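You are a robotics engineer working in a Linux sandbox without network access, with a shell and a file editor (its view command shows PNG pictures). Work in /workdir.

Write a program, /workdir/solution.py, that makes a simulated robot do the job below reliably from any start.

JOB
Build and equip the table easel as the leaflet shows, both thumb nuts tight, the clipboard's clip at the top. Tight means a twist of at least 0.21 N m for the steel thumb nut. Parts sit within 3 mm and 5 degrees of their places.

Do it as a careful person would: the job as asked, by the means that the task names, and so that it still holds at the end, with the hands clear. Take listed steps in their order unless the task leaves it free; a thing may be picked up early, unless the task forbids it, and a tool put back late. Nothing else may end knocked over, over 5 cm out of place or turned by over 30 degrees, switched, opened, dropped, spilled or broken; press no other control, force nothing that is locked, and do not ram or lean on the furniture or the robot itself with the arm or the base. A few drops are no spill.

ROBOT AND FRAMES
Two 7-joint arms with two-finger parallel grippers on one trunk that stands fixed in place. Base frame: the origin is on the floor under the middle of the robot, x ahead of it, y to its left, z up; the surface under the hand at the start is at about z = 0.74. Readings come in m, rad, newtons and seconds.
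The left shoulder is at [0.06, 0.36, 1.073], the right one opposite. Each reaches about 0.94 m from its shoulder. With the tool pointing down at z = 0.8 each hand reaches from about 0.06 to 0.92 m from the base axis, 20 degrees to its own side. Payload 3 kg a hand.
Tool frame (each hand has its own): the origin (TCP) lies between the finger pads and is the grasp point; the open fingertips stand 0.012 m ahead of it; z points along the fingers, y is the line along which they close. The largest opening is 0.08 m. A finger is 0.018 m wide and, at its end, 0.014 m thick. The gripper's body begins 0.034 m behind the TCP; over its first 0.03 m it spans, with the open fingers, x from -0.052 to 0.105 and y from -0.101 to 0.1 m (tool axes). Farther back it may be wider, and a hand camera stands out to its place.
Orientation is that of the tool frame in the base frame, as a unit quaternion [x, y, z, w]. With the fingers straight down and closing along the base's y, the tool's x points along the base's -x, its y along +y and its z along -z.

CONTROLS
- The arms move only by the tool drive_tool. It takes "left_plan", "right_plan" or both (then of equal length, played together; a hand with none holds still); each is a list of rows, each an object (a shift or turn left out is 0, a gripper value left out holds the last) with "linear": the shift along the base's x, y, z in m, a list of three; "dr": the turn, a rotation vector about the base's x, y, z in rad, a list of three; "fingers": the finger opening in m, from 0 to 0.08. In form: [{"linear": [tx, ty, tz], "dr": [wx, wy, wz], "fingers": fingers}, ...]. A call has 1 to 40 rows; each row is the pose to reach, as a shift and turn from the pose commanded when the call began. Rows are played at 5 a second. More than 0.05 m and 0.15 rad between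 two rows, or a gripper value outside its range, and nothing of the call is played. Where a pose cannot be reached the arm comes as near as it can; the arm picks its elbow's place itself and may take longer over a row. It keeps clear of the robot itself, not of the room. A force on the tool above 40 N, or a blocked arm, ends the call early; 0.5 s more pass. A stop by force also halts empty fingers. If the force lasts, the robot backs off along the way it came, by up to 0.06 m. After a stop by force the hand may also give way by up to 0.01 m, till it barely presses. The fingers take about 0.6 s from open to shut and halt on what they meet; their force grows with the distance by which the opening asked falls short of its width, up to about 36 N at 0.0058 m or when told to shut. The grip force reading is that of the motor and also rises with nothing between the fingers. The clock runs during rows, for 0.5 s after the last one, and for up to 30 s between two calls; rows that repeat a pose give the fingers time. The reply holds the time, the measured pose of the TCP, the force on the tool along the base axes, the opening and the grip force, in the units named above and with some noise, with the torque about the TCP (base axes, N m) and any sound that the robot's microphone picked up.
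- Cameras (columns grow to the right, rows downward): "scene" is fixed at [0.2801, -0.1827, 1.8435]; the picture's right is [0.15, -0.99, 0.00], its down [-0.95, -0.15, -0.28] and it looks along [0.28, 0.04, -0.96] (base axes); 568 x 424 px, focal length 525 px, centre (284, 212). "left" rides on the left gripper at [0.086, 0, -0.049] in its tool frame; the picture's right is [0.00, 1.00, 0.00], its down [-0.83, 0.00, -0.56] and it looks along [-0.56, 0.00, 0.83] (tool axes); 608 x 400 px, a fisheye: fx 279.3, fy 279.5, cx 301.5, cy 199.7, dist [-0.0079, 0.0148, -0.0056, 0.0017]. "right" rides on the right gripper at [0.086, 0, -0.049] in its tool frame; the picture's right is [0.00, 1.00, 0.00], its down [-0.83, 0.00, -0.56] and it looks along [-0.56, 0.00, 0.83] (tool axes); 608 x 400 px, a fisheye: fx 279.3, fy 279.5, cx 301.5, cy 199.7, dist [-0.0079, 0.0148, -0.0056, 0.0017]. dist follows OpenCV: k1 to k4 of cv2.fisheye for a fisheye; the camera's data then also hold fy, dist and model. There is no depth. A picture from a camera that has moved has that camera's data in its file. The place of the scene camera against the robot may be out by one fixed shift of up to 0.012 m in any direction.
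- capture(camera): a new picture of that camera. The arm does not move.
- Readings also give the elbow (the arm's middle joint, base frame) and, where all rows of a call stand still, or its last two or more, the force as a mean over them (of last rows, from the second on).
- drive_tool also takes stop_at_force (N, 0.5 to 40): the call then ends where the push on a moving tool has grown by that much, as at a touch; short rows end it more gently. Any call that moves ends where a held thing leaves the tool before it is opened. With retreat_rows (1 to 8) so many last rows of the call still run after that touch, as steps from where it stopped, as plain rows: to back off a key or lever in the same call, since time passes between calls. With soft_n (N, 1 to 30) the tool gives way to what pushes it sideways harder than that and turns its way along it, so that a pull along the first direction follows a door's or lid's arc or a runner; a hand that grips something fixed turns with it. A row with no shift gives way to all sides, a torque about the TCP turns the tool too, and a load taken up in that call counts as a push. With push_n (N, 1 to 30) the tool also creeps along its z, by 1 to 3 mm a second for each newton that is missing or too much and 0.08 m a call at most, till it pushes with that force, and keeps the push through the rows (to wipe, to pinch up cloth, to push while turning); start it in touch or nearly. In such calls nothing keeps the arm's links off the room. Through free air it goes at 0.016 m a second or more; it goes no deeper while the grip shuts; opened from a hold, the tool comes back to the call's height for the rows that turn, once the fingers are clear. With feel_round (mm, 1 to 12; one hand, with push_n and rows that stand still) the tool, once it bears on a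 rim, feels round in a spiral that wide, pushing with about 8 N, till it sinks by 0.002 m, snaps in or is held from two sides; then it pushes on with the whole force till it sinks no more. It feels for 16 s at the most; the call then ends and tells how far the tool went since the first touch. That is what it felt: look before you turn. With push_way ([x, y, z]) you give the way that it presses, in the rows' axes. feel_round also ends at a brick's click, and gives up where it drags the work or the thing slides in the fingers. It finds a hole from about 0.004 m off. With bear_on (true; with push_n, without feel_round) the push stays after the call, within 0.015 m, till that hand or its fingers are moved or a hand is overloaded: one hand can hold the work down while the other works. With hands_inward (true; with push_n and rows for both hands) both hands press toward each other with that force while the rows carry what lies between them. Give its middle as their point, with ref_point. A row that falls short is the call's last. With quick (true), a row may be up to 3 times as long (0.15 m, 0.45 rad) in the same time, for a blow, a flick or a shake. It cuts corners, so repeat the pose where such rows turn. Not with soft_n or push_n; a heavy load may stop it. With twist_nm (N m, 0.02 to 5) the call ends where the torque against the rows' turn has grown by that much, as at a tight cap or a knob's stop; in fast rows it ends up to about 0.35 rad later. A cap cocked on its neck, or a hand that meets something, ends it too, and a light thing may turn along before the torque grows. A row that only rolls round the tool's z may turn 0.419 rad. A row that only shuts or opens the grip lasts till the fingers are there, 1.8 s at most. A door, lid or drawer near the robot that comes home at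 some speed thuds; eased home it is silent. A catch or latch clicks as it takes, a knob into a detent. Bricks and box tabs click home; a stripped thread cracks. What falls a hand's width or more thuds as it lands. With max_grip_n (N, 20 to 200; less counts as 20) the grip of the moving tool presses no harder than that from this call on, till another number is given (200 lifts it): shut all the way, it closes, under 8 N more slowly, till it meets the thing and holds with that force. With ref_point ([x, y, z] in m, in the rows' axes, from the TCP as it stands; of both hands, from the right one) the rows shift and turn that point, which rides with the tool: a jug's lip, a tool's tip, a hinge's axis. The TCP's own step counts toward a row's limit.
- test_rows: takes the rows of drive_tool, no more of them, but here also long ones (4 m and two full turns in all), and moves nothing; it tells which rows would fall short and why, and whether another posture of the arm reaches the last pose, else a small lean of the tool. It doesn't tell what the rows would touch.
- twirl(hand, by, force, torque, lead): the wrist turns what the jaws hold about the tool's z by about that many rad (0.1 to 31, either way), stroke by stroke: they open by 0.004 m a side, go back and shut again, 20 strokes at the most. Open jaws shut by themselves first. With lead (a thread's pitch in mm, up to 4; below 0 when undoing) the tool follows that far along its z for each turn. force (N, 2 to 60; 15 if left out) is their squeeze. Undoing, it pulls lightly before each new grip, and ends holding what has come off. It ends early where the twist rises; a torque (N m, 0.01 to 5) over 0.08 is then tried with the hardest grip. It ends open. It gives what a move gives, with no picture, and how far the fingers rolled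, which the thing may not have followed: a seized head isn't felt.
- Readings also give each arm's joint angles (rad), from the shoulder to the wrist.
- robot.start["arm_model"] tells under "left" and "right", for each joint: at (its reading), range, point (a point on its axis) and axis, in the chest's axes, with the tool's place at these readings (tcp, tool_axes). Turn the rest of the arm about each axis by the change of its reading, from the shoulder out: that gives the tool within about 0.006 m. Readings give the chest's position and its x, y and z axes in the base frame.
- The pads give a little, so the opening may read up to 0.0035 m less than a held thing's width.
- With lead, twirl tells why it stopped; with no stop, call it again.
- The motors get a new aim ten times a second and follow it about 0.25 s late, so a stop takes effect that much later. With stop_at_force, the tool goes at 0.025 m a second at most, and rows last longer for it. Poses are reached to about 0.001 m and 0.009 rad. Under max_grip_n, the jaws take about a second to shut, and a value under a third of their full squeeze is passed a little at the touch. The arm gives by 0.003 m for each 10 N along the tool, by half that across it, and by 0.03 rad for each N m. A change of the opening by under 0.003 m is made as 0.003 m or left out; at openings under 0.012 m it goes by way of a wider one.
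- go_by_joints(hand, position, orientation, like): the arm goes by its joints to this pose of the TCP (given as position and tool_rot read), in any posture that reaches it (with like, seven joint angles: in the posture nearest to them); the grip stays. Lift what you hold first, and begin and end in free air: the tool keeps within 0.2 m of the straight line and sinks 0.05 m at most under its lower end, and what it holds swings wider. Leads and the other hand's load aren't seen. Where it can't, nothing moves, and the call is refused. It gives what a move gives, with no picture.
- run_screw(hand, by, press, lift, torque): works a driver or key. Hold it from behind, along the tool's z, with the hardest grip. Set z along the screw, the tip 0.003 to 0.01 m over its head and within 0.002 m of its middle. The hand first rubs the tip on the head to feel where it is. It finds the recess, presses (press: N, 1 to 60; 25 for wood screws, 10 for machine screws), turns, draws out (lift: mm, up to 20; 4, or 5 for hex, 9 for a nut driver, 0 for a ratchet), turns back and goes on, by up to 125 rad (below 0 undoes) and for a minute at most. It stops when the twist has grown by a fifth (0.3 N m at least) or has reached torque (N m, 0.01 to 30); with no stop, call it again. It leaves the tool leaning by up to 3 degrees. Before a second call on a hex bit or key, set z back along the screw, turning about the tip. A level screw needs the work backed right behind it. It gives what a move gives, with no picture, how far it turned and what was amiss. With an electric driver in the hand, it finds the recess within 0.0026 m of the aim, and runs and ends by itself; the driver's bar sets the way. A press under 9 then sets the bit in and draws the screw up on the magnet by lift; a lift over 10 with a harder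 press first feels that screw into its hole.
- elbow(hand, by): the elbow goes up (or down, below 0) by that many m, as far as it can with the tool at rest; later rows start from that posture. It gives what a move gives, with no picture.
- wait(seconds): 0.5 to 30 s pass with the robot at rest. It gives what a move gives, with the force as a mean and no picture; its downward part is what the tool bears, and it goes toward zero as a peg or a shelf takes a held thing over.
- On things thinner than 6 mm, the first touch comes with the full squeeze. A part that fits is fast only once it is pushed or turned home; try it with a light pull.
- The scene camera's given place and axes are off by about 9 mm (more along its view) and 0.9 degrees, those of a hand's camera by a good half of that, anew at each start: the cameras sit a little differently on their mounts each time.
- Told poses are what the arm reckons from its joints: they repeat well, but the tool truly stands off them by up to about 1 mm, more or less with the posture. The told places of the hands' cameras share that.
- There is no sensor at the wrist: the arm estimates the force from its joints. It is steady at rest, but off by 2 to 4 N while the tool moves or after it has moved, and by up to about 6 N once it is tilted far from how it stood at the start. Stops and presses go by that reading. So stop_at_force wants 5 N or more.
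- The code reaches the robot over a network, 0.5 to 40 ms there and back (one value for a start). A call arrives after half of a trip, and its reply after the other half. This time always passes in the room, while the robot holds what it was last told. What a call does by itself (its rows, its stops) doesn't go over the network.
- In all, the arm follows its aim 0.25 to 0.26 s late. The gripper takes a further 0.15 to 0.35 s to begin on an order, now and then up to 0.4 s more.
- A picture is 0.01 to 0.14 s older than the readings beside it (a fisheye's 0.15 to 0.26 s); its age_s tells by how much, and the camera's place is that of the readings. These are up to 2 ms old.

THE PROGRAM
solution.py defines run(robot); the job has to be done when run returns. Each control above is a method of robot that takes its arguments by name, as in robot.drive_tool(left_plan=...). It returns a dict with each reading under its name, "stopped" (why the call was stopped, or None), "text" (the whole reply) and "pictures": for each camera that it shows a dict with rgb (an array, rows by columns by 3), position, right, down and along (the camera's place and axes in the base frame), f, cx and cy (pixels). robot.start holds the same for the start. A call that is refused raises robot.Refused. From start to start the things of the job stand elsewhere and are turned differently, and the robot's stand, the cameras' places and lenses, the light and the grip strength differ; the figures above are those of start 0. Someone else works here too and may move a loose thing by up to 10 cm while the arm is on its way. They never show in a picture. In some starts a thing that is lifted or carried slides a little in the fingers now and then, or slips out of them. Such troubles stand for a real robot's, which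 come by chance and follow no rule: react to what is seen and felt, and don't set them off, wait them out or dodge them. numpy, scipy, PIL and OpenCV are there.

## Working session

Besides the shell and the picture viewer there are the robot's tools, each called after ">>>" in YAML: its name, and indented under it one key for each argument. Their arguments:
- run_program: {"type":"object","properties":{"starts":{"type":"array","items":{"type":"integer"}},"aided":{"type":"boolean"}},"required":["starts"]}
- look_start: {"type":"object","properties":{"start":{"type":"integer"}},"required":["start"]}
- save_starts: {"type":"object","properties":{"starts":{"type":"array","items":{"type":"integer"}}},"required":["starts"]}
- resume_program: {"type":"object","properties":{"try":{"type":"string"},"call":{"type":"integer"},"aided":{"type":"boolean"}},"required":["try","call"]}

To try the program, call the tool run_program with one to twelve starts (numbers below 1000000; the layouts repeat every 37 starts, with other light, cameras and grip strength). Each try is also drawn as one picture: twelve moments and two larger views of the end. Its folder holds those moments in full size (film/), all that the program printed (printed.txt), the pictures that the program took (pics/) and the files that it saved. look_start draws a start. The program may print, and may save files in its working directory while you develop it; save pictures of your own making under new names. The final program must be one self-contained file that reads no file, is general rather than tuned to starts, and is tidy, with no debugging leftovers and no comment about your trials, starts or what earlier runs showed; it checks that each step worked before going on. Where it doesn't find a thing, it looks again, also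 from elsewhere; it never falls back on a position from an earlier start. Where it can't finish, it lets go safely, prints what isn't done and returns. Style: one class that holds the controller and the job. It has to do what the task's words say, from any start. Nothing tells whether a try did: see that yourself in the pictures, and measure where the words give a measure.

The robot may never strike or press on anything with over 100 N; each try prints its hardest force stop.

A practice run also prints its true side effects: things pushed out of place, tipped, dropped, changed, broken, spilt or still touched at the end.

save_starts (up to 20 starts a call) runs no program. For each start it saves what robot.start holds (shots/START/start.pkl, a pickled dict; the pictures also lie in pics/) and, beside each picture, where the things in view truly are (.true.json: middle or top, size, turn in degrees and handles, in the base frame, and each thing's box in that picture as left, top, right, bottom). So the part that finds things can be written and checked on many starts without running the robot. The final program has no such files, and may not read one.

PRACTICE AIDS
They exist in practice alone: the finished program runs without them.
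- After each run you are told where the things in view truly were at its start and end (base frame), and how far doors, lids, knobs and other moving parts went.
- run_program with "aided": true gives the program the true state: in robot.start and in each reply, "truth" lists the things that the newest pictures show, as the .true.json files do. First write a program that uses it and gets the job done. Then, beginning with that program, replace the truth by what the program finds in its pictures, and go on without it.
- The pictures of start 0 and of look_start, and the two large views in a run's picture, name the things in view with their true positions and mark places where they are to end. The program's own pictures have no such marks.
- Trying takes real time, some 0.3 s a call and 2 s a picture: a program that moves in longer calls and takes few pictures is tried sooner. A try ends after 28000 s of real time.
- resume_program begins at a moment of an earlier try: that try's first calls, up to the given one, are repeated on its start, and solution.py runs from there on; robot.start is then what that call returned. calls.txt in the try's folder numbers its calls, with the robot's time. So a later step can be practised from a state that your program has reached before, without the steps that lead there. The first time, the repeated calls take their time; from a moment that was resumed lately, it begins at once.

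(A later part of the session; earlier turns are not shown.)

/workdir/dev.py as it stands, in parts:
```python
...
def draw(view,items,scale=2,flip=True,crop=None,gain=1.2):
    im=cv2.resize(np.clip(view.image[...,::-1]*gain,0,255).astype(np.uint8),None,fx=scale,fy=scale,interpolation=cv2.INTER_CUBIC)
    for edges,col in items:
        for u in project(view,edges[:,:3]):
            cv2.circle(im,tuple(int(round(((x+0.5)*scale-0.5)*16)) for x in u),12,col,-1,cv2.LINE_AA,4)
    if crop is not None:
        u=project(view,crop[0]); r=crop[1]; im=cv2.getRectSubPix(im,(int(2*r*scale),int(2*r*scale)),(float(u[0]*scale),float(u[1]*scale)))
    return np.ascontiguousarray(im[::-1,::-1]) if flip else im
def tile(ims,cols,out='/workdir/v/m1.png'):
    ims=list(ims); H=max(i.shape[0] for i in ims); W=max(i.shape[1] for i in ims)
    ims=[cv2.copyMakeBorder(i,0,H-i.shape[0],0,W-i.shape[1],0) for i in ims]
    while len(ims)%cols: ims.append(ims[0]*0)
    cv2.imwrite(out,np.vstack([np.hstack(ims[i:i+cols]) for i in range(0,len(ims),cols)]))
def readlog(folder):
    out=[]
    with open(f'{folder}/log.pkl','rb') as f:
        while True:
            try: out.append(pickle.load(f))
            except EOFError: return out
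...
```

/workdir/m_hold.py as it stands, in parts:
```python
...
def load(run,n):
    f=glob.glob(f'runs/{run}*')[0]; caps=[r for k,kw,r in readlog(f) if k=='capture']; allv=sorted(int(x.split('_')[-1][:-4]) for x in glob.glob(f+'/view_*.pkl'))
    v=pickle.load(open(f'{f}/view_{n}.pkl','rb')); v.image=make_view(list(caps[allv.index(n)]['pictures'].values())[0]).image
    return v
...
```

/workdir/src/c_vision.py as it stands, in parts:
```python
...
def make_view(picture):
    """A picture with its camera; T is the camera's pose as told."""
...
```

```bash
cd /workdir && cat src/g_arrange.py src/h_job.py; cat build.py devfoot.py x1.py pr.sh
```

```text
    # ------------------------------------------------------------ making room

    def above(self, level, *without):
        """The solids that rise above a level of the stand, given in millimetres."""
        return [s for s in self.solids(*without) if s.corners[:, 2].max() > self.stand[2, 3] + (level + 2.5) * MM]

    def loose(self, *kinds):
        return [thing for thing in self.things if not thing.joint and thing.kind in kinds]

    def spots(self, thing, keep_off=(), on_plate=True):
        """Free places for a thing, as pairs of its pose and the room round it."""
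        model = SHAPES[thing.kind]
        if thing.kind in ("cheek", "clipboard"):
            return [(self.stand @ T, 0.03) for kind, T in RACKED if kind == thing.kind
                    and all(norm((other.T - self.stand @ T)[:3, 3]) > 0.03 for other in self.things if other is not thing)]
        rim = np.vstack([model.edges[:, :3], [(0, 0, 0)]]) * (1, 1, 0)
        half = np.abs(rim).max(0) / MM + 4
        home = moved(self.stand, PLATE.solids[:1])
        fields = [(self.stand, MAT, (-210, 130), (-487, 412), home + list(keep_off))]
        if thing.kind not in ROUND:
            fields.append((self.stand, -6, (-100, 125), (247 - half[1], 287 + half[1]), keep_off))
        elif on_plate:
            holes = [box((-71, 71), (y - 7, y + 7), (0, 1)) for y in (-70, 70)] + [box((-104, 24), (-190, -138), (0, 1))]
            fields.append((self.plate, 0, (-112, 70), (-198, 122), moved(self.plate, holes)))
        found = []
        for frame, level, xs, ys, extra in fields:
            places = grid(np.arange(xs[0] + half[0], xs[1] - half[0], 12), np.arange(ys[0] + half[1], ys[1] - half[1], 12), [level]) * MM
            room = room_around(frame, self.above(level, thing) + list(extra))(places[:, None] + rim).min(1)
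            found += [(frame @ pose(at), min(gap, 0.035)) for at, gap in zip(places, room) if gap > 8 * MM]
        return found

    def stretch(self, arms, kind, poses):
        """How far the nearest of the arms has to stretch for its plainest grip on a part at each of the poses."""
        grip = min(GRIPS[kind], key=lambda grip: grip.cost)
        return np.min([posture(arm, poses @ grip.T).stretch for arm in arms], 0)

    def shelve(self, thing, takers, accept, keep_off=(), on_plate=True, turned=np.eye(4)):
        """Moves a thing to a free spot that passes a test, within easy reach of one of the takers.  Tells whether it did."""
        givers = [arm for arm in self.arms if arm.load is thing] or [arm for arm in self.arms if self.plan(thing, thing.T, arms=[arm])]
        spots = self.spots(thing, keep_off, on_plate)
        if not givers or not spots:
            return False
        poses = np.array([T for T, _ in spots])
        cost = norm((poses - thing.T)[:, :2, 3], axis=1) - 8 * np.array([room for _, room in spots])
        cost += sum(8 * np.maximum(self.stretch(arms, thing.kind, poses) - 0.65, 0) for arms in (givers, takers))
        for _ in range(16):
            best = poses[cost.argmin()]
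            cost[norm((poses - best)[:, :2, 3], axis=1) < 0.03] += 10
            spot = best if np.allclose(turned, np.eye(4)) else resting(thing.kind, turned, best[:3, 3], best[2, 3])
            plan = self.plan(thing, spot, arms=givers)
            if plan and accept(spot):
                self.trace("shelve", thing.kind, plan.arm.name, mm(inv(self.stand) @ spot), mm(plan.grip.T @ DOWN))
                if not plan.arm.load:
                    self.pick(plan)
                    plan = self.plan(thing, spot) or plan
                self.set_down(plan)
                return True
        return False

    def relay(self, thing, seat):
        """Sets a thing down where and how a hand can take it to its seat.  An overturned nut goes on its edge first."""
        takers = [arm for arm in self.arms if self.plan(thing, seat, seat, [arm])] or self.arms
        if thing.kind == "nut" and thing.T[2, 2] < -0.3:
            return any(self.shelve(thing, self.arms, lambda spot: True, turned=turn(z=a) @ turn(y=np.pi / 2))
                       for a in np.arange(4) * np.pi / 2)
        return self.shelve(thing, takers, lambda spot: self.plan(thing, seat, spot))

    def drag(self, thing):
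        """Draws a flat thing, with the shut fingers on its top, to where it can be gripped.  Tells whether it did."""
        model, solids = SHAPES[thing.kind], self.solids(thing)
        headings = np.arange(0, 360, 45) * DEG if thing.kind in ROUND else [np.pi]
        for length, heading in grid(np.arange(0.02, 0.16, 0.015), headings):
            way = length * self.stand[:3, :3] @ (np.cos(heading), np.sin(heading), 0)
            stages = [pose(share * way + 2 * MM * UP) for share in np.linspace(0, 1, 8)]
            if any(distance(model, T @ thing.T, solids) < 0.3 * MM for T in stages[1:]):
                continue
            end = pose(way) @ thing.T
            if thing.kind in ROUND and abs(floor_under(end[:3, 3], solids, 0.003) - end[2, 3]) > 2 * MM:
                continue
            if not all(self.plan(thing, T, T) for T in (pose(0.75 * way) @ thing.T, end)):
                continue
            options = [(strain(arm, thing.T @ press.T) + 0.3 * press.cost, arm, press) for arm in self.arms for press in PRESSES[thing.kind]]
            for cost, arm, press in sorted(options, key=lambda option: option[0]):
                tool, own = thing.T @ press.T, moved(thing.T, model.solids)
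                if np.isfinite(cost) and all(leeway(arm, T @ tool, 0, solids + moved(T @ shift(z=-MM), own)) >= 0 for T in stages):
                    self.trace("drag", thing.kind, arm.name, way, mm(press.T @ DOWN))
                    self.travel(arm, shift(z=0.03) @ tool, 0.03)
                    self.check_place(thing, arm)
                    self.go(arm, shift(z=0.008) @ thing.T @ press.T, stride=8 * MM, rest=4, fingers=0)
                    self.creep(arm, shift(z=-2 * MM) @ thing.T @ press.T)
                    pressed = shift(z=-1.2 * MM) @ arm.tool
                    self.go(arm, pressed, pose(way) @ pressed, stride=5 * MM)
                    self.go(arm, shift(z=0.03) @ arm.tool, stride=8 * MM)
                    self.set_fingers(arm, 0.03)
                    self.lay(thing, pose(way) @ thing.T)
                    self.check_place(thing, arm)
                    return True
        return False

    def unblock(self, thing):
        """Makes a thing grippable: drags it clear or moves a neighbour away.  Tells whether it did."""
        if thing.kind in PRESSES and self.drag(thing):
            return True
        around = moved(thing.T, [cylinder(110, (0, 1))])
        for other in sorted(self.loose(*ROUND, "bar", "slat"), key=lambda other: norm((other.T - thing.T)[:3, 3]))[:5]:
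            if other is not thing and self.plan(thing, thing.T, without=[other]):
                if self.shelve(other, self.arms, lambda spot: True, around, on_plate=False):
                    return True
        return False

    # ------------------------------------------------------------ moving the plate

    def survey_stances(self):
        """For each stance of the plate, what it costs to slide it there and how many loose things lie there."""
        fixed = moved(self.stand, STAND.solids[1:])
        fixed += [s for thing in self.things if thing.seat is None and thing.kind not in ROUND
                  for s in moved(thing.T, SHAPES[thing.kind].solids)]
        rims = np.einsum("...ij,pj->...pi", STANCES[..., :2, :2], PLATE_RIM[:, :2]) + STANCES[..., None, :2, 3]
        margin = room_around(self.stand, fixed)(rims).min(-1)
        crowd = sum(in_plate_way(STANCES, inv(self.stand) @ thing.T, thing.kind) for thing in self.loose(*ROUND) if thing.seat is None)
        toll = 0.3 + (7 * MM / (margin + 1e-5)) ** 3 + 0.3 * crowd
        held = np.isfinite(strain(self.arms[1], self.stand @ STANCES @ HANDLE))
        borne = np.all((STANCES[..., 0, :] @ PLATE_LOADS.T) > -195 * MM, -1)
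        toll[(margin < 2 * MM) | ~held | ~borne] = np.inf
        cost = np.full(toll.shape, np.inf)
        cost[nearest_stance(inv(self.stand) @ self.plate)] = 0
        for _ in range(100):
            cost = np.minimum(cost, ndimage.grey_erosion(cost, structure=-STRIDES, mode="constant", cval=np.inf) + toll)
        return Record(cost=cost, crowd=crowd, margin=margin)

    def overreach(self, joint, plates, arms=None):
        """The stretch that a joint asks for with the plate at these poses; the clamp's parts ask for that of the nuts."""
        joints = NUT_JOINTS if joint.kind in ("bar", "washer", "nut") else [joint]
        return np.max([self.stretch(arms or self.arms, one.kind, plates @ one.seat) for one in joints], 0)

    def bring_in_reach(self, joint, accept, arms=None):
        """Slides the plate to the handiest stance in which a joint is within reach and that passes a test."""
        found, present = self.survey_stances(), self.plate
        stretch = self.overreach(joint, self.stand @ STANCES, arms)
        score = 0.5 * found.cost + 5 * found.crowd + 40 * norm(STANCES - np.eye(4), axis=(-1, -2)) * (joint.kind == "tape")
        score += 4 * (np.maximum(stretch - 0.68, 0) / 0.01) ** 2 + np.where(found.margin > 6 * MM, 0, np.inf)
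        for _ in range(20):
            best = np.unravel_index(score.argmin(), score.shape)
            if not np.isfinite(score[best]):
                break
            score[tuple(slice(max(0, i - 2), i + 3) for i in best)] = np.inf
            self.set_plate(self.stand @ STANCES[best])
            passed = accept()
            self.set_plate(present)
            if passed:
                return self.slide_plate(plate_way(found.cost, best, inv(self.stand) @ present))
        raise RuntimeError(f"the {joint.name} is out of reach wherever the plate stands")

    def plate_offset(self, goal):
        """How far the plate's farthest point is from a goal."""
        return norm((apply(self.plate, PLATE_RIM) - apply(goal, PLATE_RIM))[:, :2], axis=1).max()

    def restore_plate(self):
        cost, home = self.survey_stances().cost, nearest_stance(np.eye(4))
        if not np.isfinite(cost[home]):
            raise RuntimeError("the plate has no way back")
        self.slide_plate(plate_way(cost, home, inv(self.stand) @ self.plate), 1.2 * MM)

    def clear_way(self, way):
        """Moves the loose things out of the plate's way, each to where it can be gripped afterwards."""
        swept = [s for T in way for s in moved(self.stand @ T, PLATE.solids[:1])]
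        for thing in self.loose(*ROUND):
            if thing.seat is None and in_plate_way(way, inv(self.stand) @ thing.T, thing.kind).any():
                joint = next(joint for joint in JOINTS if joint.kind == thing.kind and not self.mounted(joint.name))
                takers = [min(self.arms, key=lambda arm: self.stretch([arm], thing.kind, self.stand @ way[-1] @ joint.seat))]

                def grippable(spot):
                    present, probe = self.plate, Record(kind=thing.kind)
                    self.lay(probe, spot)
                    self.set_plate(self.stand @ way[-1])
                    later = spot if probe.seat is None else self.plate @ probe.seat
                    plan = self.plan(thing, later, later)
                    self.set_plate(present)
                    return plan

                if not self.shelve(thing, takers, grippable, swept, on_plate=thing.kind in ("washer", "nut")):
                    if not self.unblock(thing):
                        raise RuntimeError(f"the {thing.kind} can't be moved out of the plate's way")
                    return self.clear_way(way)

    def slide_plate(self, way, tolerance=4 * MM):
        """Takes the plate by the wall between its recesses and slides it along a way, measuring it as it goes."""
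        self.trace("way", len(way), mm(way[-1]))
        self.clear_way(way)
        arm, goals = self.arms[1], list(self.stand @ way)
        self.travel(arm, self.plate @ HANDLE @ shift(z=-0.035), HANDLE_WIDTH + 0.012)
        self.measure_easel(self.look(arm))
        self.go(arm, self.plate @ HANDLE @ shift(z=-0.02), rest=1)
        try:
            if self.creep(arm, self.plate @ HANDLE, 8, 4 * MM):
                raise RuntimeError("the hand met something at the plate")
            self.set_fingers(arm, 0, max_grip_n=200)
            for stage in range(len(goals) // 6 + 6):
                self.measure_easel(self.look(arm))
                self.trace("plate", mm(inv(self.stand) @ self.plate), arm.opening, arm.force, arm.moment)
                ahead = goals[6 * stage + 1:6 * stage + 7]
                if not ahead and self.plate_offset(goals[-1]) < tolerance:
                    break
                if self.plate_offset(goals[min(6 * stage, len(goals) - 1)]) > 0.025:
                    raise RuntimeError("the plate doesn't follow the hand")
                hold = inv(levelled(self.plate)) @ arm.tool
                tools = [shift(z=self.plate[2, 3] - goal[2, 3]) @ goal @ hold for goal in ahead or goals[-1:]]
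                rows = [T for A, B in zip([arm.tool] + tools, tools) for T in between(arm, A, B, 4 * MM, 0.02)]
                self.drive(arm, rows + rows[-1:] * 2)
                self.set_plate(arm.tool @ inv(hold))
        finally:
            self.release(arm, HANDLE_WIDTH + 0.01)
        self.measure_easel(self.look(arm))
    # ------------------------------------------------------------ the job

    def is_done(self, joint):
        return bool(self.mounted(joint.name)) and (joint.kind != "nut" or joint.name in self.tight)

    def advance(self, joint):
        """Takes the next step toward a joint: the joint itself, or whatever it needs first."""
        self.find_missing()
        things, seat = self.loose(joint.kind) or self.mounted(joint.name), self.seat_of(joint)
        held = [arm.load for arm in self.arms if arm.load]

        def servable():
            return self.plan(things[0], self.seat_of(joint), self.seat_of(joint), without=self.mounted(joint.name))

        if held:
            plan = held[0].kind == joint.kind and self.plan(held[0], seat)
            return self.mount(joint, plan) if plan else self.put_away(held[0])
        if joint.kind in ("bar", "washer", "nut") and self.overreach(joint, self.plate) > 0.705 or not servable():
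            return self.bring_in_reach(joint, servable)
        if self.mounted(joint.name):
            return self.tighten(self.mounted(joint.name)[0])
        if joint.kind == CUPS[0] and self.restored < 3 and self.plate_offset(self.stand) > 1.8 * MM:
            self.restored += 1
            return self.restore_plate()
        plans = [plan for plan in (self.plan(thing, seat) for thing in things) if plan]
        if plans:
            return self.mount(joint, min(plans, key=lambda plan: plan.cost))
        grippable = [thing for thing in things if self.plan(thing, thing.T)]
        if any(self.relay(thing, seat) for thing in grippable):
            return None
        if any(self.unblock(thing) for thing in things if not any(thing is other for other in grippable)):
            return None
        arms = [arm for arm in self.arms if any(self.plan(thing, thing.T, arms=[arm]) for thing in grippable)]
        return self.bring_in_reach(joint, lambda: any(self.plan(thing, self.seat_of(joint)) for thing in things), arms)

    def put_away(self, thing):
        """Sets a held thing down anywhere free."""
        if not self.shelve(thing, self.arms, lambda spot: True):
            raise RuntimeError(f"there is no place for the {thing.kind}")

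    def recover(self):
        """After a failed step: notes what has left the fingers and draws the empty hands back."""
        for arm in self.arms:
            if not arm.parked:
                self.drive(arm, [arm.tool] * 3)
                if arm.load:
                    try:
                        self.measure_load(arm, self.look(arm))
                    except RuntimeError:
                        self.put_away(arm.load)
                elif self.gap(arm, arm.tool, arm.opening, self.solids()) < 8 * MM:
                    self.go(arm, shift(z=0.03) @ arm.tool, stride=0.01)

    def persist(self, step, finished, patience=8):
        """Repeats a step till it has done its work, recovering from each failure."""
        failures = 0
        for _ in range(5 * patience):
            if finished():
                return
            try:
                if failures:
                    self.recover()
                step()
            except (RuntimeError, self.robot.Refused) as trouble:
                print("trouble:", trouble)
                failures += 1
                if failures >= patience:
                    break
        raise RuntimeError("a step failed too often")

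    def inspect(self):
        """Looks at the easel from three sides.  Gives the joints whose parts aren't seen in their places."""
        views = []
        for target in ((0.09, 0, 0.04), (0.02, -0.16, 0.02), (-0.03, 0.05, 0.05)):
            views.append(self.look_at(apply(self.plate, target), 0.2, unlike=[view.T[:3, 2] for view in views]))
            self.measure_easel(views[-1])
        faults = []
        for thing in self.mounted():
            if not self.sits_well(thing, thing.joint, views[::-1]):
                faults.append(thing.joint)
            self.set_plate(self.plate)
        return faults

    def finish(self):
        """Lets go of whatever is held and takes both hands away."""
        for arm in self.arms:
            for step in (self.recover, lambda: arm.load and self.put_away(arm.load), lambda: self.park(arm)):
                try:
                    step()
                except (RuntimeError, self.robot.Refused) as trouble:
                    print("trouble:", trouble)

    def run(self):
        try:
            self.persist(self.find_kit, lambda: self.ready, 3)
            for joint in JOINTS:
                self.persist(lambda: self.advance(joint), lambda: self.is_done(joint))
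                self.trace("DONE", joint.name)
            for joint in self.inspect():
                print("not seen in its place at the end:", joint.name)
        except (RuntimeError, self.robot.Refused) as trouble:
            print("giving up:", trouble)
        if self.ready:
            self.finish()
        undone = [joint.name for joint in JOINTS if not self.is_done(joint)]
        print("not done: " + ", ".join(undone) if undone else "The easel is built and equipped.")


def run(robot):
    EaselJob(robot).run()
import sys,glob,base64
fs=sorted(glob.glob('/workdir/src/*.py')); src=''
for f in fs:
    t=open(f).read().rstrip()+'\n'
    src+=t if not src else ('\n' if t.startswith('    ') else '\n\n')+t
for f in sys.argv[1:]:
    if f.endswith('.pkl'): src+='\nSTATE=%r\n'%base64.b64encode(open(f,'rb').read()).decode()
    else: src+=open(f).read()
open('/workdir/solution.py','w').write(src); compile(src,'solution.py','exec'); print(src.count('\n'),'lines')

# ================================================================ DEV
import pickle, time, os, traceback, base64
np.set_printoptions(precision=2, suppress=True, linewidth=200)
STATE=None
class Recorder:
    def __init__(s, robot, n=0):
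        s._r=robot; s.start=robot.start; s.Refused=robot.Refused; s.n=n; s.f=open('log.pkl','wb'); pickle.dump(('start',{},robot.start),s.f); s.last=robot.start; s.truth=robot.start.get('truth')
    def __getattr__(s, name):
        def call(**kw):
            s.n+=1
            r=getattr(s._r,name)(**kw); pickle.dump((name,kw,r),s.f); s.f.flush()
            if 'left_position' in r: s.last=r
            if r.get('pictures') and r.get('truth'): s.truth=r['truth']
            if (r.get('stopped') and not kw.get('stop_at_force')) or any('out of reach' in k for k in r): print(f'   [{s.n}] {name} stopped:',(r.get('stopped') or 'REACH')[:110])
            snd=[(k,v) for k,v in r.items() if 'sound' in k or 'heard' in k]
            if snd: print(f'   [{s.n}] SOUND',snd)
            return r
        return call
def mm(T): return np.r_[T[:3,3]*1000, untwist(T)[3:]/DEG].round(2)
def six(v): return np.r_[v[:3]*1000,v[3:]/DEG].round(2)
def draw(view,items,scale=2,gain=1.2):
    im=cv2.resize(np.clip(view.image[...,::-1]*gain,0,255).astype(np.uint8),None,fx=scale,fy=scale,interpolation=cv2.INTER_CUBIC)
    for edges,col in items:
        for u in project(view,edges[:,:3]):
            cv2.circle(im,tuple(int(round(((x+0.5)*scale-0.5)*16)) for x in u),12,col,-1,cv2.LINE_AA,4)
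    return np.ascontiguousarray(im[::-1,::-1])
DEVNAMES={'washer':'washer','nut':'nut','peg':'peg','tape':'tape','yellow':'yellow cup','blue':'blue cup'}
class Dev(EaselJob):
    def __init__(s,robot):
        if STATE:
            n,d=pickle.loads(base64.b64decode(STATE)); s.__dict__.update(d); s.robot=Recorder(robot,n)
        else: super().__init__(Recorder(robot))
    def save(s,tag):
        pickle.dump((s.robot.n,{k:v for k,v in s.__dict__.items() if k not in('robot',)}),open(f'state_{s.robot.n}.pkl','wb')); print(f'== [{s.robot.n}] t={s.robot.last.get("time_s",0):.0f} cpu={time.process_time():.0f}',tag)
    def look(s,arm):
        v=super().look(arm); v.n=s.robot.n; v.items=[]
        pickle.dump(Record(**{**vars(v),'image':None}),open(f'view_{v.n}.pkl','wb'))
        return v
    def trace(s,tag,*a):
        if a and isinstance(a[0],Record):
            view,model,found,prior,others=a
            print(f'   [{view.n}] {tag:9s} sup {found.support:.2f} n {found.count:.0f} d',mm(inv(prior)@found.T),'doubt',six(found.doubt)[:3])
            view.items.append((visible_edges(view,model,found.T,others),[(0,0,255),(0,255,0),(255,255,0),(255,0,255)][len(view.items)%4]))
            pickle.dump(Record(**{**vars(view),'image':None}),open(f'view_{view.n}.pkl','wb'))
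        elif tag=='DONE':
            if not hasattr(s,'saved'): s.saved=set()
            if a[0] in s.saved: return
            s.saved.add(a[0]); t=s.mounted(a[0])[0]; s.save(a[0]+' '+s.versus(t))
        elif tag=='found': print(f'   [{s.robot.n}] found',*a,s.versus(Record(kind=a[0],T=s.stand@pose(a[1][:3]/1000)@turn(*a[1][3:]*DEG))))
        else: print(f'   [{s.robot.n}]',tag,*[six(x) if isinstance(x,np.ndarray) and x.shape==(6,) else x for x in a])
    def from_truth(s):
        for t in s.robot.start['truth']:
            for k,kind in DEVNAMES.items():
                if k in t['name']:
                    c=np.array(t['centre']); l=apply(inv(s.stand),c)
                    R=turn(y=-t['tilt']*DEG) if l[0]<-0.205 or t['tilt']>80 else turn(x=-t['tilt']*DEG)
                    s.things.append(Record(kind=kind,T=pose(c)@R@pose(-middle_of(kind)),seat=None, joint=None))
    def versus(s,t):
        c=apply(t.T,middle_of(t.kind)); xs=[x for x in s.robot.truth or [] if t.kind.split()[0] in x['name']]
        if not xs: return ''
        x=min(xs,key=lambda x:norm(x['centre']-c)); return f"TRUE d={((c-x['centre'])*1000).round(1)} tilt {x['tilt']} vs {angle_between(t.T[:3,2],UP)/DEG:.0f}"
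    def find_missing(s):
        m=s.missing(); super().find_missing()
        if m: s.save('found')
    def recover(s):
        print(f'   [{s.robot.n}] recover'); super().recover()
    def slide_plate(s,*a):
        super().slide_plate(*a); s.save('slid')
def run(robot):
    Dev(robot).run()
#!/bin/bash
# pr.sh RUN [from] [to] [all]
f=$(ls -d runs/$1* | head -1)/printed.txt
awk -v a=${2:-0} -v b=${3:-99999} '{ if (match($0,/\[[0-9]+\]/)) n=substr($0,RSTART+1,RLENGTH-2)+0; if (n>=a && n<=b) print }' $f | if [ -z "$4" ]; then grep -v '^   \[[0-9]*\] [a-z ]* sup \(0\.[789]\|1\.\)' | grep -v '\] \(error\|after\|turned\|seated\|sits\) '; else cat; fi | sed 's/; the commanded pose.*//; s/doubt.*//; s/  */ /g' | cut -c1-170
```

```bash
cd /workdir && ./pr.sh 022 470 505 all; ./pr.sh 021 0 9999 all | tail -40; cat sv.py; cat tr.py; ls runs
```

```text
 [471] easel sup 0.77 n 384 d [ 0.23 -0.03 0.79 -0.08 -0.08 0.1 ] 
 [471] cheek sup 0.98 n 28 d [ 0.14 0.3 -0.03 0.16 -0.05 -0.12] 
 [471] cheek sup 1.00 n 21 d [-0.07 0.05 -0.23 -0.11 0. -0.09] 
 [471] load sup 0.89 n 94 d [ 0.04 0.17 0.02 -0.08 0.1 -0.02] 
 [471] error [ 0.15 0.15 2.81 0.04 -0.01 -0.13]
 [472] after [-0.24 0.02 -0.72 -0.06 -0.05 -0.11] [-0.8 0.6 -0.9]
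 [473] easel sup 0.82 n 264 d [-0.07 0.11 0.02 -0.1 -0.05 -0. ] 
 [473] cheek sup 0.96 n 26 d [ 0.06 0.05 -0.04 0.05 0.02 -0.01] 
 [473] cheek sup 0.91 n 20 d [-0.08 -0.05 -0.08 -0.03 -0.01 -0.05] 
 [473] load sup 0.92 n 96 d [ 0.01 0.02 0.02 -0.09 -0.07 -0.03] 
 [473] seated [-0.05 -0.21 -0.63 -0.04 -0.08 -0.02]
 [476] easel sup 0.82 n 525 d [-0.27 0.04 -0.11 0.18 0.05 0.11] 
 [476] ledge sup 0.84 n 158 d [-0.22 0.31 -0.04 -0.2 0.93 -0.14] 
 [476] sits [-0.22 0.31 -0.04 -0.2 0.93 -0.14]
== [476] t=1041 cpu=109 ledge TRUE d=[ 0.7 0.9 -1.2] tilt 20 vs 19
 [479] peg sup 0.87 n 32 d [-0.3 0.08 0.18 0.49 0.05 -0. ] 
 [484] load sup 0.95 n 18 d [ 0.18 -0.04 -0.05 -0.04 0.85 -0.01] 
 [486] easel sup 0.78 n 488 d [-0.79 0.05 0.19 -0.09 0.11 -0.31] 
 [486] slat sup 0.89 n 42 d [ 0.27 -0.72 -0.03 -0.35 -0.01 -0.02] 
 [486] load sup 0.89 n 17 d [ 0.01 0.05 0.09 0.01 -0.17 0. ] 
 [486] error [ 0.14 0.26 4.4 -0.11 -0.22 -0. ]
 [488] easel sup 0.73 n 435 d [-0.02 -0.17 -0.25 0. 0.02 0.01] 
 [488] slat sup 0.79 n 35 d [ 0.02 -0.45 -0.07 -0.36 -0.02 -0.12] 
 [488] load sup 0.89 n 17 d [-0.11 -0.01 -0.01 0.04 0.43 0.01] 
 [488] error [-0.79 0.31 0.72 0.24 0.01 -0. ]
 [490] easel sup 0.75 n 444 d [ 0.2 0.08 -0.12 -0.04 -0.03 0.04] 
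 [490] slat sup 0.85 n 36 d [-0.01 -0.22 -0.02 -0.08 -0.03 -0.05] 
 [490] load sup 0.89 n 17 d [-0.01 0.05 0.03 -0.05 -0.18 -0.01] 
 [490] error [ 0.65 0.32 -0.42 0.12 -0.09 0. ]
 [492] easel sup 0.75 n 450 d [-0.3 -0.1 0.33 -0.12 0.03 -0.06] 
 [492] slat sup 0.87 n 38 d [-0.03 -0.03 0.01 -0.03 0.01 -0.01] 
 [492] load sup 0.89 n 17 d [-1.53 -0. 0.88 0.06 1.89 0.01] 
 [492] error [-0.18 -0.09 -1.13 1.72 1.41 -0.02]
 [494] after [ 0.12 0.36 8.2 -0.13 -0.09 0.35] [-2.2 -1.4 0.7]
 [495] after [ 0.17 1.33 -0.59 0.1 -0.26 -0.07] [-3.3 1.1 2.8]
 [496] easel sup 0.70 n 352 d [ 0.31 0.1 -0.34 0.22 -0.12 0.03] 
 [496] slat sup 0.36 n 12 d [ 0.34 -0.13 0.11 0.43 -0.01 0.07] 
 [496] load sup 0.83 n 10 d [ 0.05 0.03 -0.03 0. -0.83 -0. ] 
 [496] seated [ 0.2 1.16 -0.64 -0.86 -0.62 -0. ]
 [499] easel sup 0.77 n 640 d [ 0.05 0.08 0.25 -0.09 0.11 0.07] 
 [499] peg sup 0.58 n 15 d [-0.83 0.7 -1.35 -0.14 -0.74 0. ] 
 [499] sits [-0. 0. -0. 0. -0. 0.]
 [501] easel sup 0.68 n 446 d [-0.08 0.57 -0.45 0.02 -0.14 -0.02] 
 [501] peg sup 0.50 n 28 d [ 0.59 -1.58 0. -6.31 -6.04 0.06] 
 [501] sits [-0. -0. -0. -0. -0. -0.]
trouble: the left peg doesn't sit well
 [501] recover
 [365] ledge sup 0.87 n 133 d [ 0.08 0.17 0.24 -0.05 0.26 0.13] 
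 seat err [ 0.08 0.17 0.24 -0.05 0.26 0.13]
 TRUTH [0.479, -0.08, 0.81] [0.791, 0.828] 20 -91.0 vs [478.93 -80.46 809.15]
== [365] t=822 cpu=70 ledge
left peg left [ 0. 0. 25.9 -15.69 4.2 149.29]
 [367] peg sup 0.80 n 29 d [-0.28 0.21 0.14 -0.17 -0.05 -0. ] 
 [372] load sup 0.95 n 18 d [ 0.18 -0.02 0.06 0.18 0.67 0.04] 
 opening 0.0129 in hand vs grip [ 0.27 -0.03 0.01 -0.42 -0.93 0.06]
 [375] easel sup 0.81 n 262 d [ 0.75 -0.3 0.25 -0.11 -0.19 -0.09] 
 [375] slat sup 0.89 n 103 d [ 0.32 -0.18 -0.26 -0.28 0.05 -0.23] 
 [375] load sup 0.96 n 18 d [-0.31 0.02 0.26 -0.02 0.2 -0. ] 
 [375] error [ 0.06 -1.13 3.06 -0.41 -0.32 0.04]
 [377] easel sup 0.86 n 283 d [-0.34 0.41 -0.17 0.1 0.01 0.01] 
 [377] slat sup 0.90 n 97 d [ 0.17 -0.01 -0.04 -0.04 0.04 -0. ] 
 [377] load sup 0.95 n 18 d [-0.2 -0.02 0.1 -0.04 0.08 -0.01] 
 [377] error [ 0.06 0.14 0.49 -0.12 -0.17 0.09]
 [378] after [ 0.85 0.14 0.54 -0.12 -0.17 0.09] True [-3. 2.6 -0.2]
 [379] easel sup 0.87 n 271 d [-0.02 -0.14 -0.09 0.06 -0.04 0.01] 
 [379] slat sup 0.92 n 81 d [ 0.02 -0.11 -0.12 0.05 0.04 -0.16] 
 [379] load sup 0.92 n 11 d [ 0.07 -0.02 -0.07 0.01 -0.07 0. ] 
 [379] seated [ 0.92 -0.26 0.57 -0.05 -0.18 0.1 ]
 [382] easel sup 0.90 n 367 d [-0.02 -0.07 -0.4 -0.1 0.11 -0. ] 
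 [382] peg sup 0.89 n 25 d [ 0.19 0.17 0.26 0.26 -0.02 -0. ] 
 seat err [ 0.19 0.17 0.26 0.26 -0.02 -0. ]
 TRUTH [0.602, 0.025, 0.855] [0.839, 0.871] 20 10.0 vs [603.24 24.83 854.11]
== [382] t=858 cpu=78 left peg
right peg left [ 0. 0. 25.9 -6.28 -10.88 -59.77]
 [384] peg sup 0.97 n 40 d [-0.82 0.13 0.05 -0.16 0.38 -0. ] 
TROUBLE the hand met something at the peg
Traceback (most recent call last):
 File "solution.py", line 1345, in run
 j.pick(t,p); print(' opening',p.arm.opening,'in hand vs grip',mm(p.grip.T@t.in_hand))
 ~~~~~~^^^^^
 File "solution.py", line 1156, in pick
 raise RuntimeError(f"the hand met something at the {thing.kind}")
RuntimeError: the hand met something at the peg
# usage: sv.py run_folder n1 n2 ... [s=scale] [c=cols] [z] (z = centre crop)
from dev import *
import sys
f=glob.glob(f'runs/{sys.argv[1]}*')[0]; opts=dict(a.split('=') for a in sys.argv[2:] if '=' in a); ns=[int(a) for a in sys.argv[2:] if a.isdigit()]
caps=[r for n,kw,r in readlog(f) if n=='capture']; allv=sorted(int(x.split('_')[-1][:-4]) for x in glob.glob(f+'/view_*.pkl')); ims=[]
for n in ns:
    v=pickle.load(open(f'{f}/view_{n}.pkl','rb')); v.image=make_view(list(caps[allv.index(n)]['pictures'].values())[0]).image
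    s=float(opts.get('s',1.25)); im=draw(v,[] if 'raw' in sys.argv else v.items,scale=s,gain=1.1)
    if 'z' in opts: z=int(opts['z']); cy=int(opts.get('y',200)); im=im[int(max(0,cy-z*0.75)*s):int((cy+z*0.75)*s),int((306-z)*s):int((306+z)*s)].copy()
    cv2.putText(im,str(n),(5,22),0,0.8,(0,255,255),2); ims.append(im)
tile(ims,int(opts.get('c',2)))
# tr.py RUN name [from to]: truth changes of things
from dev import *
import sys
f=glob.glob(f'runs/{sys.argv[1]}*')[0]; a,b=(int(x) for x in (sys.argv[3:5] or (0,9999))); seen=[]
off=min([int(x.split('_')[-1][:-4]) for x in glob.glob(f+'/view_*.pkl')])-[i for i,(n,kw,r) in enumerate(readlog(f)) if n=='capture'][0]
for i,(n,kw,r) in enumerate(readlog(f)):
    if n in('capture','start'):
        for t in r.get('truth') or []:
            if sys.argv[2] in t['name']:
                key=np.r_[np.array(t['centre'])*1000,t['tilt']]
                if all(norm(key-k)>2.5 for k in seen[-12:]):
                    seen.append(key)
                    if a<=i+off<=b: print(i+off,t['name'],t['centre'],t['yaw'],t['tilt'])
003_start0
004_start0
005_start1
006_start1
007_start0
008_start0
009_start1
010_start11
010_start13
010_start15
010_start16
010_start17
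010_start21
010_start25
010_start3
010_start31
010_start9
011_start26
012_start26
013_start26
014_start26
015_start26
016_start26
017_start26
018_start26
019_start4
020_start4
021_start4
022_start1
```

View /workdir/start0/pics/000_scene.png

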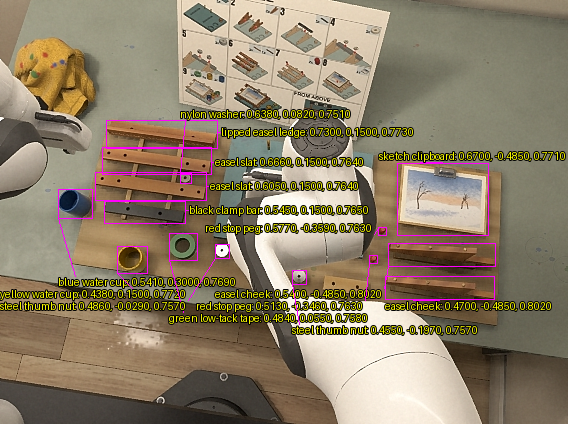

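```bash
cd /workdir && python sv.py 022 486 490 492 496 s=3.2 z=95 y=215 c=2
```

```text
(no output)
```

View /workdir/v/m1.png

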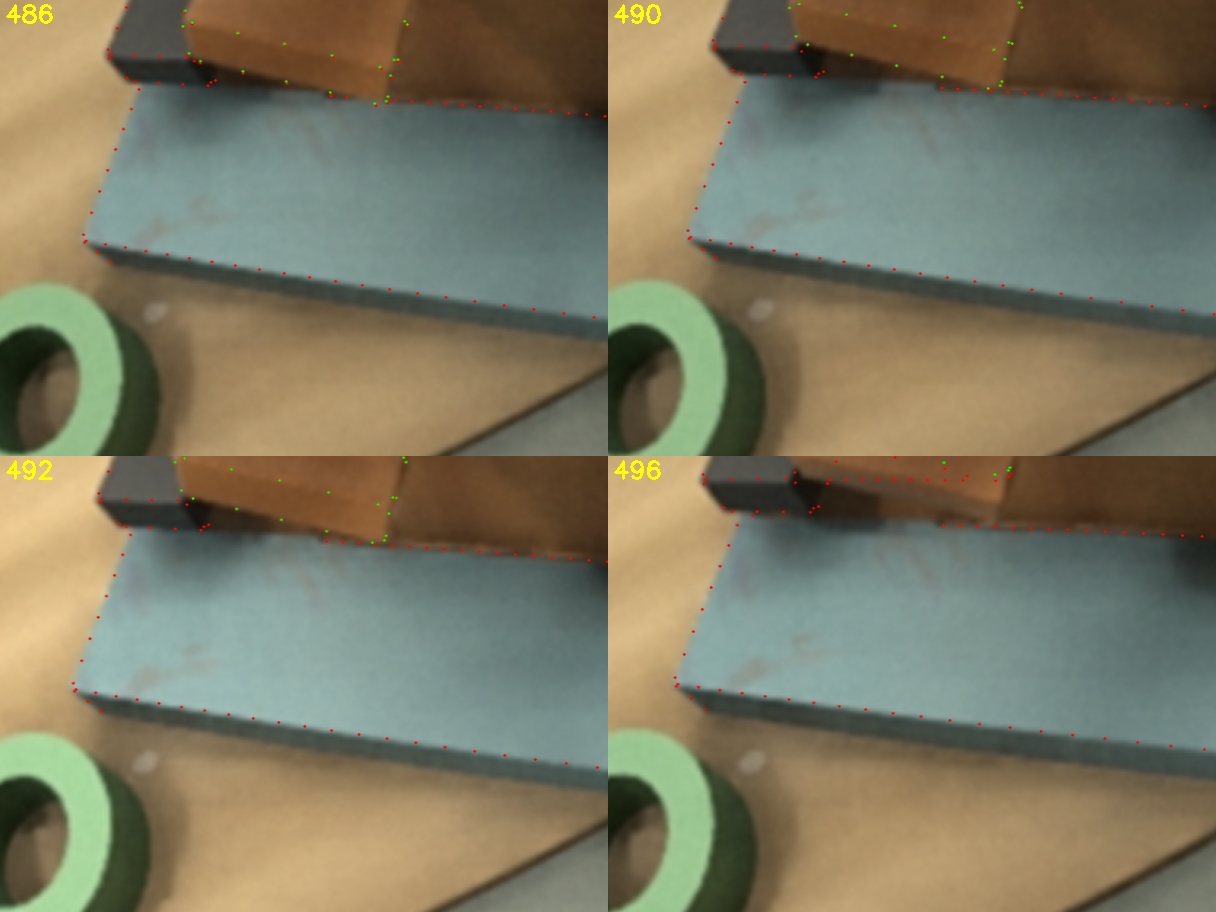

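```bash
cd /workdir && python sv.py 022 486 490 492 496 s=4.5 z=65 y=80 c=2
```

```text
(no output)
```

View /workdir/v/m1.png

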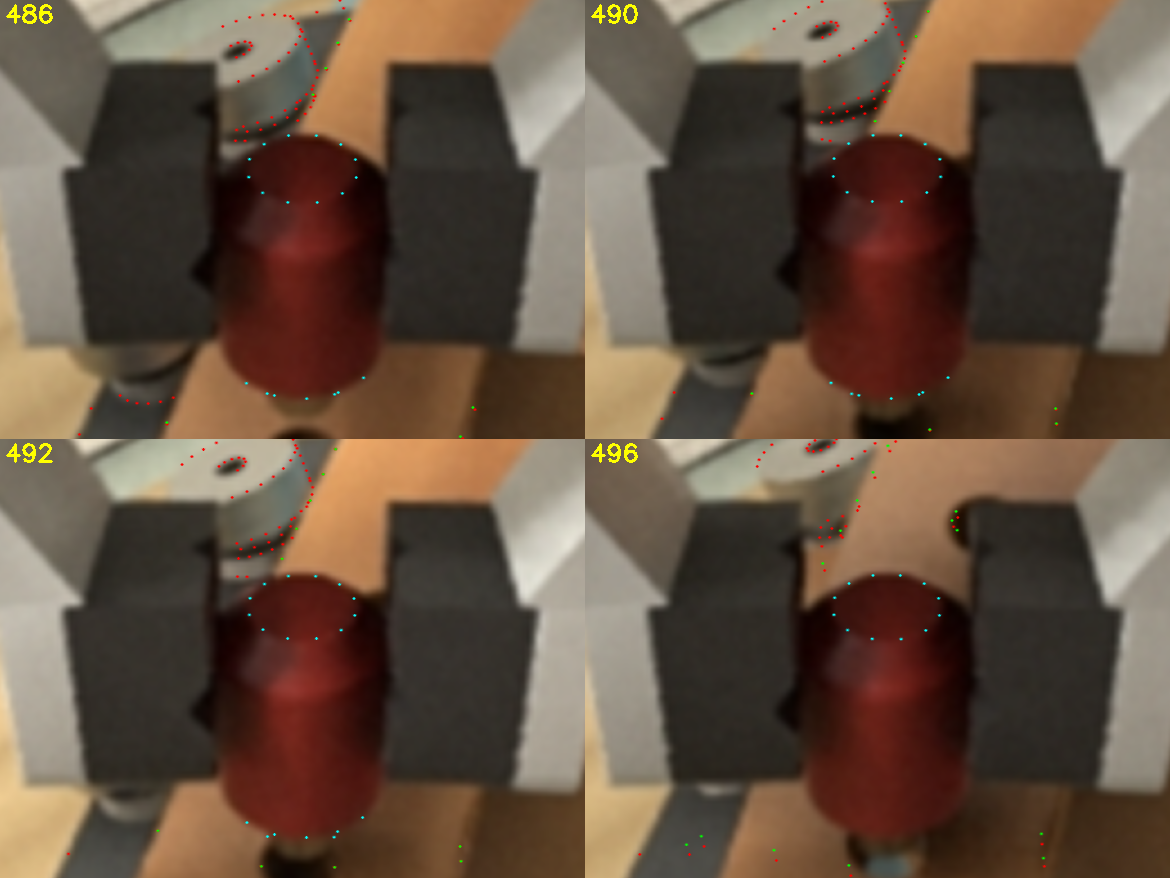

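```bash
cd /workdir && cat dev.py | head -60; ./pr.sh 022 501 9999 all | grep -i 'peg' | head -20
```

```text
import pickle, glob, os
for _f in ['a_geom','b_parts','c_vision','c_vision2','d_arm']:
    if os.path.exists(f'/workdir/src/{_f}.py'): exec(compile(open(f'/workdir/src/{_f}.py').read(),_f,'exec'))
def draw(view,items,scale=2,flip=True,crop=None,gain=1.2):
    im=cv2.resize(np.clip(view.image[...,::-1]*gain,0,255).astype(np.uint8),None,fx=scale,fy=scale,interpolation=cv2.INTER_CUBIC)
    for edges,col in items:
        for u in project(view,edges[:,:3]):
            cv2.circle(im,tuple(int(round(((x+0.5)*scale-0.5)*16)) for x in u),12,col,-1,cv2.LINE_AA,4)
    if crop is not None:
        u=project(view,crop[0]); r=crop[1]; im=cv2.getRectSubPix(im,(int(2*r*scale),int(2*r*scale)),(float(u[0]*scale),float(u[1]*scale)))
    return np.ascontiguousarray(im[::-1,::-1]) if flip else im
def tile(ims,cols,out='/workdir/v/m1.png'):
    ims=list(ims); H=max(i.shape[0] for i in ims); W=max(i.shape[1] for i in ims)
    ims=[cv2.copyMakeBorder(i,0,H-i.shape[0],0,W-i.shape[1],0) for i in ims]
    while len(ims)%cols: ims.append(ims[0]*0)
    cv2.imwrite(out,np.vstack([np.hstack(ims[i:i+cols]) for i in range(0,len(ims),cols)]))
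def readlog(folder):
    out=[]
    with open(f'{folder}/log.pkl','rb') as f:
        while True:
            try: out.append(pickle.load(f))
            except EOFError: return out
def survey(folder):
    stand,views=pickle.load(open(f'{folder}/views.pkl','rb'))
    caps=[r for n,kw,r in readlog(folder) if n=='capture'][-len(views):]
    for v,r in zip(views,caps): v.image=make_view(list(r['pictures'].values())[0]).image; v.hand=list(r['pictures'])[0]
    return stand,views
np.set_printoptions(precision=2,suppress=True,linewidth=200)
def mm(T): return np.r_[T[:3,3]*1000, untwist(T)[3:]/DEG].round(2)
 [501] peg sup 0.50 n 28 d [ 0.59 -1.58 0. -6.31 -6.04 0.06] 
trouble: the left peg doesn't sit well
 [506] closer peg sup 0.72 n 18 d [ 0. 0. 0. 0. -0. 0.] 
 [506] closer peg sup 0.86 n 66 d [-0. 0. -0. 0. -0. -0.] 
 [508] found peg [-167.96 87.58 83.84 43.48 32.38 -109.9 ] 0.86 66 TRUE d=[-0.3 0.6 0.5] tilt 45 vs 46
 [512] peg sup 0.92 n 34 d [-0.03 0.29 -0.29 -0.31 -0.1 0. ] 
 [524] peg sup 0.24 n 7 d [ 0.01 -1.47 0.05 0.55 -0.06 0. ] 
 [526] peg sup 0.17 n 10 d [ 0.27 -1.56 0.38 2.12 1.77 0.03] 
trouble: the left peg doesn't sit well
 [551] closer peg sup 0.94 n 29 d [0. 0. 0. 0. 0. 0.] 
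 [551] closer peg sup 0.94 n 58 d [ 0. -0. 0. 0. -0. 0.] 
 [553] found peg [-168.64 55.32 8.3 109.35 34.76 -105.46] 0.94 58 TRUE d=[ 0.4 -0.5 -0.3] tilt 90 vs 92
 [555] peg sup 0.78 n 29 d [-0.18 -1.09 0.05 0.18 0.39 0. ] 
 [567] peg sup 0.26 n 7 d [ 0.94 0.56 -0.48 -0.52 0.07 -0. ] 
 [569] peg sup 0.28 n 18 d [ 3.38 1.97 1.3 0.99 -5.14 0.01] 
trouble: the left peg doesn't sit well
 [574] closer peg sup 1.00 n 31 d [-0. -0. 0. 0. -0. -0.] 
 [574] closer peg sup 0.93 n 75 d [ 0. 0. 0. -0. 0. -0.] 
 [576] found peg [-220.35 30.95 7.84 -42.94 83.3 42.23] 0.93 75 TRUE d=[ 0.2 -0.4 -0.5] tilt 90 vs 91
trouble: the left peg is out of reach wherever the plate stands
```

```bash
cd /workdir && cat > t9.py <<'E'
from dev import *
L=readlog('runs/022_start1')
last=None;out=[]
for i,(n,kw,r) in enumerate(L):
    if n=='drive_tool' and last is not None:
        for a in('left','right'):
            if a+'_plan' in kw and not r['stopped']:
                row=kw[a+'_plan'][-1]; c=np.array(row['linear'])*1000
                m=(np.array(r[a+'_position'])-last[a+'_position'])*1000
                if norm(c)<9 and norm(row['dr'])<0.03: out.append((i,a,len(kw[a+'_plan']),c.round(1),(m-c).round(1),[k for k in kw if 'plan' not in k], kw[a+'_plan'][0].get('fingers')))
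    if 'left_position' in r: last=r
for o in out:
    if o[6] is None: print(*o[:6])
E
python t9.py | tail -45
```

```text
52 right 2 [-0.6 -3.6 -6.6] [ 0.4  0.1 -0.2] []
59 right 4 [-0.7  0.1 -2.1] [0.7 0.3 0.1] []
68 right 2 [-0.3 -1.1 -7.3] [ 0.5 -0.2 -0.6] []
84 right 2 [-0.9 -0.6 -7.3] [-0.1 -0.  -0.1] []
91 right 3 [ 0.  -0.3 -8.2] [ 0.3 -0.   0.6] []
98 right 2 [-0.2  1.  -6.6] [ 0.  -0.2 -0.3] []
105 right 3 [-0.2  0.3 -8.7] [-0.2  0.1 -0.6] []
106 right 8 [ 0.2 -0.1 -7.9] [-0.   0.5  2.2] ['stop_at_force']
130 left 2 [ 0.2 -1.6 -7.2] [ 0.5 -0.2 -0.2] []
137 left 4 [ 1.  -0.7 -3.7] [-0.2  0.1  0.2] []
146 left 3 [0. 0. 0.] [ 0.  -0.1  0.1] []
155 left 2 [-0.6 -0.7 -7.3] [ 0.3 -0.6  0.2] []
162 left 4 [-0.8  0.5 -3.6] [-0.2 -0.1  0.5] []
180 left 2 [ 1.9 -0.3 -7. ] [-0.5 -0.  -0.3] []
183 left 3 [0. 0. 0.] [-0.1  0.  -0.1] []
192 left 2 [-1.1 -0.1 -7. ] [-0.2  0.6  0.4] []
199 left 4 [ 0.6 -0.7 -3. ] [ 0.  -0.2 -0. ] []
208 left 2 [ 0.6 -0.6 -7.3] [ 0.3 -0.   0.3] []
215 left 4 [ 0.  -0.4 -2.8] [ 0.3  0.4 -0.3] []
298 left 4 [ 0.3 -0.  -0.2] [-0.4  0.   0.1] []
309 left 2 [ 1.6 -0.9 -6.6] [-0.1 -0.4 -0.1] []
316 left 4 [-0.1 -0.8 -3.7] [ 0.6  0.  -0.4] []
319 left 7 [-0.1 -0.2 -7.3] [ 0.1 -0.3  7.1] ['stop_at_force']
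420 left 2 [ 0.1 -0.9 -7.2] [0.4 0.1 0.1] []
427 left 4 [ 1.5 -0.2 -4.6] [ 0.   0.  -0.1] []
436 left 2 [-0.2 -0.9 -7.2] [ 0.1 -0.5  0.2] []
456 left 3 [0. 0. 0.] [0.  0.1 0. ] []
465 left 2 [-0.5 -0.9 -6.2] [ 0.5 -0.3 -0. ] []
480 right 2 [-0.9  0.9 -6.4] [-0.2 -0.3  0.2] []
487 right 4 [ 1.1  0.9 -4.2] [-0.2 -0.4 -0.4] []
489 right 4 [ 0.9  0.5 -0.4] [ 0.5  0.7 -0.5] []
491 right 4 [-0.4 -0.7  0.2] [-0.4  0.1  0. ] []
502 right 3 [0. 0. 0.] [0. 0. 0.] []
513 left 2 [ 2.4  4.9 -5.5] [-0.3  0.3 -0.6] []
527 left 3 [0. 0. 0.] [0.  0.  0.1] []
556 right 2 [ 1.1  1.7 -6.6] [ 0.4 -0.1  0.2] []
570 right 3 [0. 0. 0.] [0.  0.1 0. ] []
577 right 3 [0. 0. 0.] [0. 0. 0.] []
578 right 3 [0. 0. 0.] [0. 0. 0.] []
579 right 3 [0. 0. 0.] [0. 0. 0.] []
580 right 3 [0. 0. 0.] [0. 0. 0.] []
581 right 3 [0. 0. 0.] [0. 0. 0.] []
582 left 4 [0.1 0.3 0.3] [ 0.4  0.4 -0.2] []
583 right 3 [0. 0. 0.] [0. 0. 0.] []
```

```bash
cd /workdir && cat > zv.py <<'E'
# zv.py RUN n... [r=40] [s=6] [i=-1] [raw]: zoom on a traced item
from dev import *
import sys
f=glob.glob(f'runs/{sys.argv[1]}*')[0]; opts=dict(a.split('=') for a in sys.argv[2:] if '=' in a); ns=[int(a) for a in sys.argv[2:] if a.isdigit()]
caps=[r for n,kw,r in readlog(f) if n=='capture']; allv=sorted(int(x.split('_')[-1][:-4]) for x in glob.glob(f+'/view_*.pkl')); ims=[]
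for n in ns:
    v=pickle.load(open(f'{f}/view_{n}.pkl','rb')); v.image=make_view(list(caps[allv.index(n)]['pictures'].values())[0]).image
    e=v.items[int(opts.get('i',-1))][0]
    im=draw(v,[] if 'raw' in sys.argv else v.items,scale=float(opts.get('s',6)),gain=1.3,crop=(e[:,:3].mean(0),int(opts.get('r',40))))
    cv2.putText(im,str(n),(5,22),0,0.8,(0,255,255),2); ims.append(im)
tile(ims,int(opts.get('c',3)))
E
ls runs/022_start1/view_5[0-7]*; python zv.py 022 479 512 551 555 574 484 r=36 s=5.5
```

```text
runs/022_start1/view_501.pkl
runs/022_start1/view_504.pkl
runs/022_start1/view_506.pkl
runs/022_start1/view_508.pkl
runs/022_start1/view_51.pkl
runs/022_start1/view_512.pkl
runs/022_start1/view_517.pkl
runs/022_start1/view_519.pkl
runs/022_start1/view_521.pkl
runs/022_start1/view_524.pkl
runs/022_start1/view_526.pkl
runs/022_start1/view_529.pkl
runs/022_start1/view_531.pkl
runs/022_start1/view_535.pkl
runs/022_start1/view_537.pkl
runs/022_start1/view_539.pkl
runs/022_start1/view_542.pkl
runs/022_start1/view_544.pkl
runs/022_start1/view_547.pkl
runs/022_start1/view_549.pkl
runs/022_start1/view_551.pkl
runs/022_start1/view_553.pkl
runs/022_start1/view_555.pkl
runs/022_start1/view_56.pkl
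runs/022_start1/view_560.pkl
runs/022_start1/view_562.pkl
runs/022_start1/view_564.pkl
runs/022_start1/view_567.pkl
runs/022_start1/view_569.pkl
runs/022_start1/view_572.pkl
runs/022_start1/view_574.pkl
runs/022_start1/view_576.pkl
```

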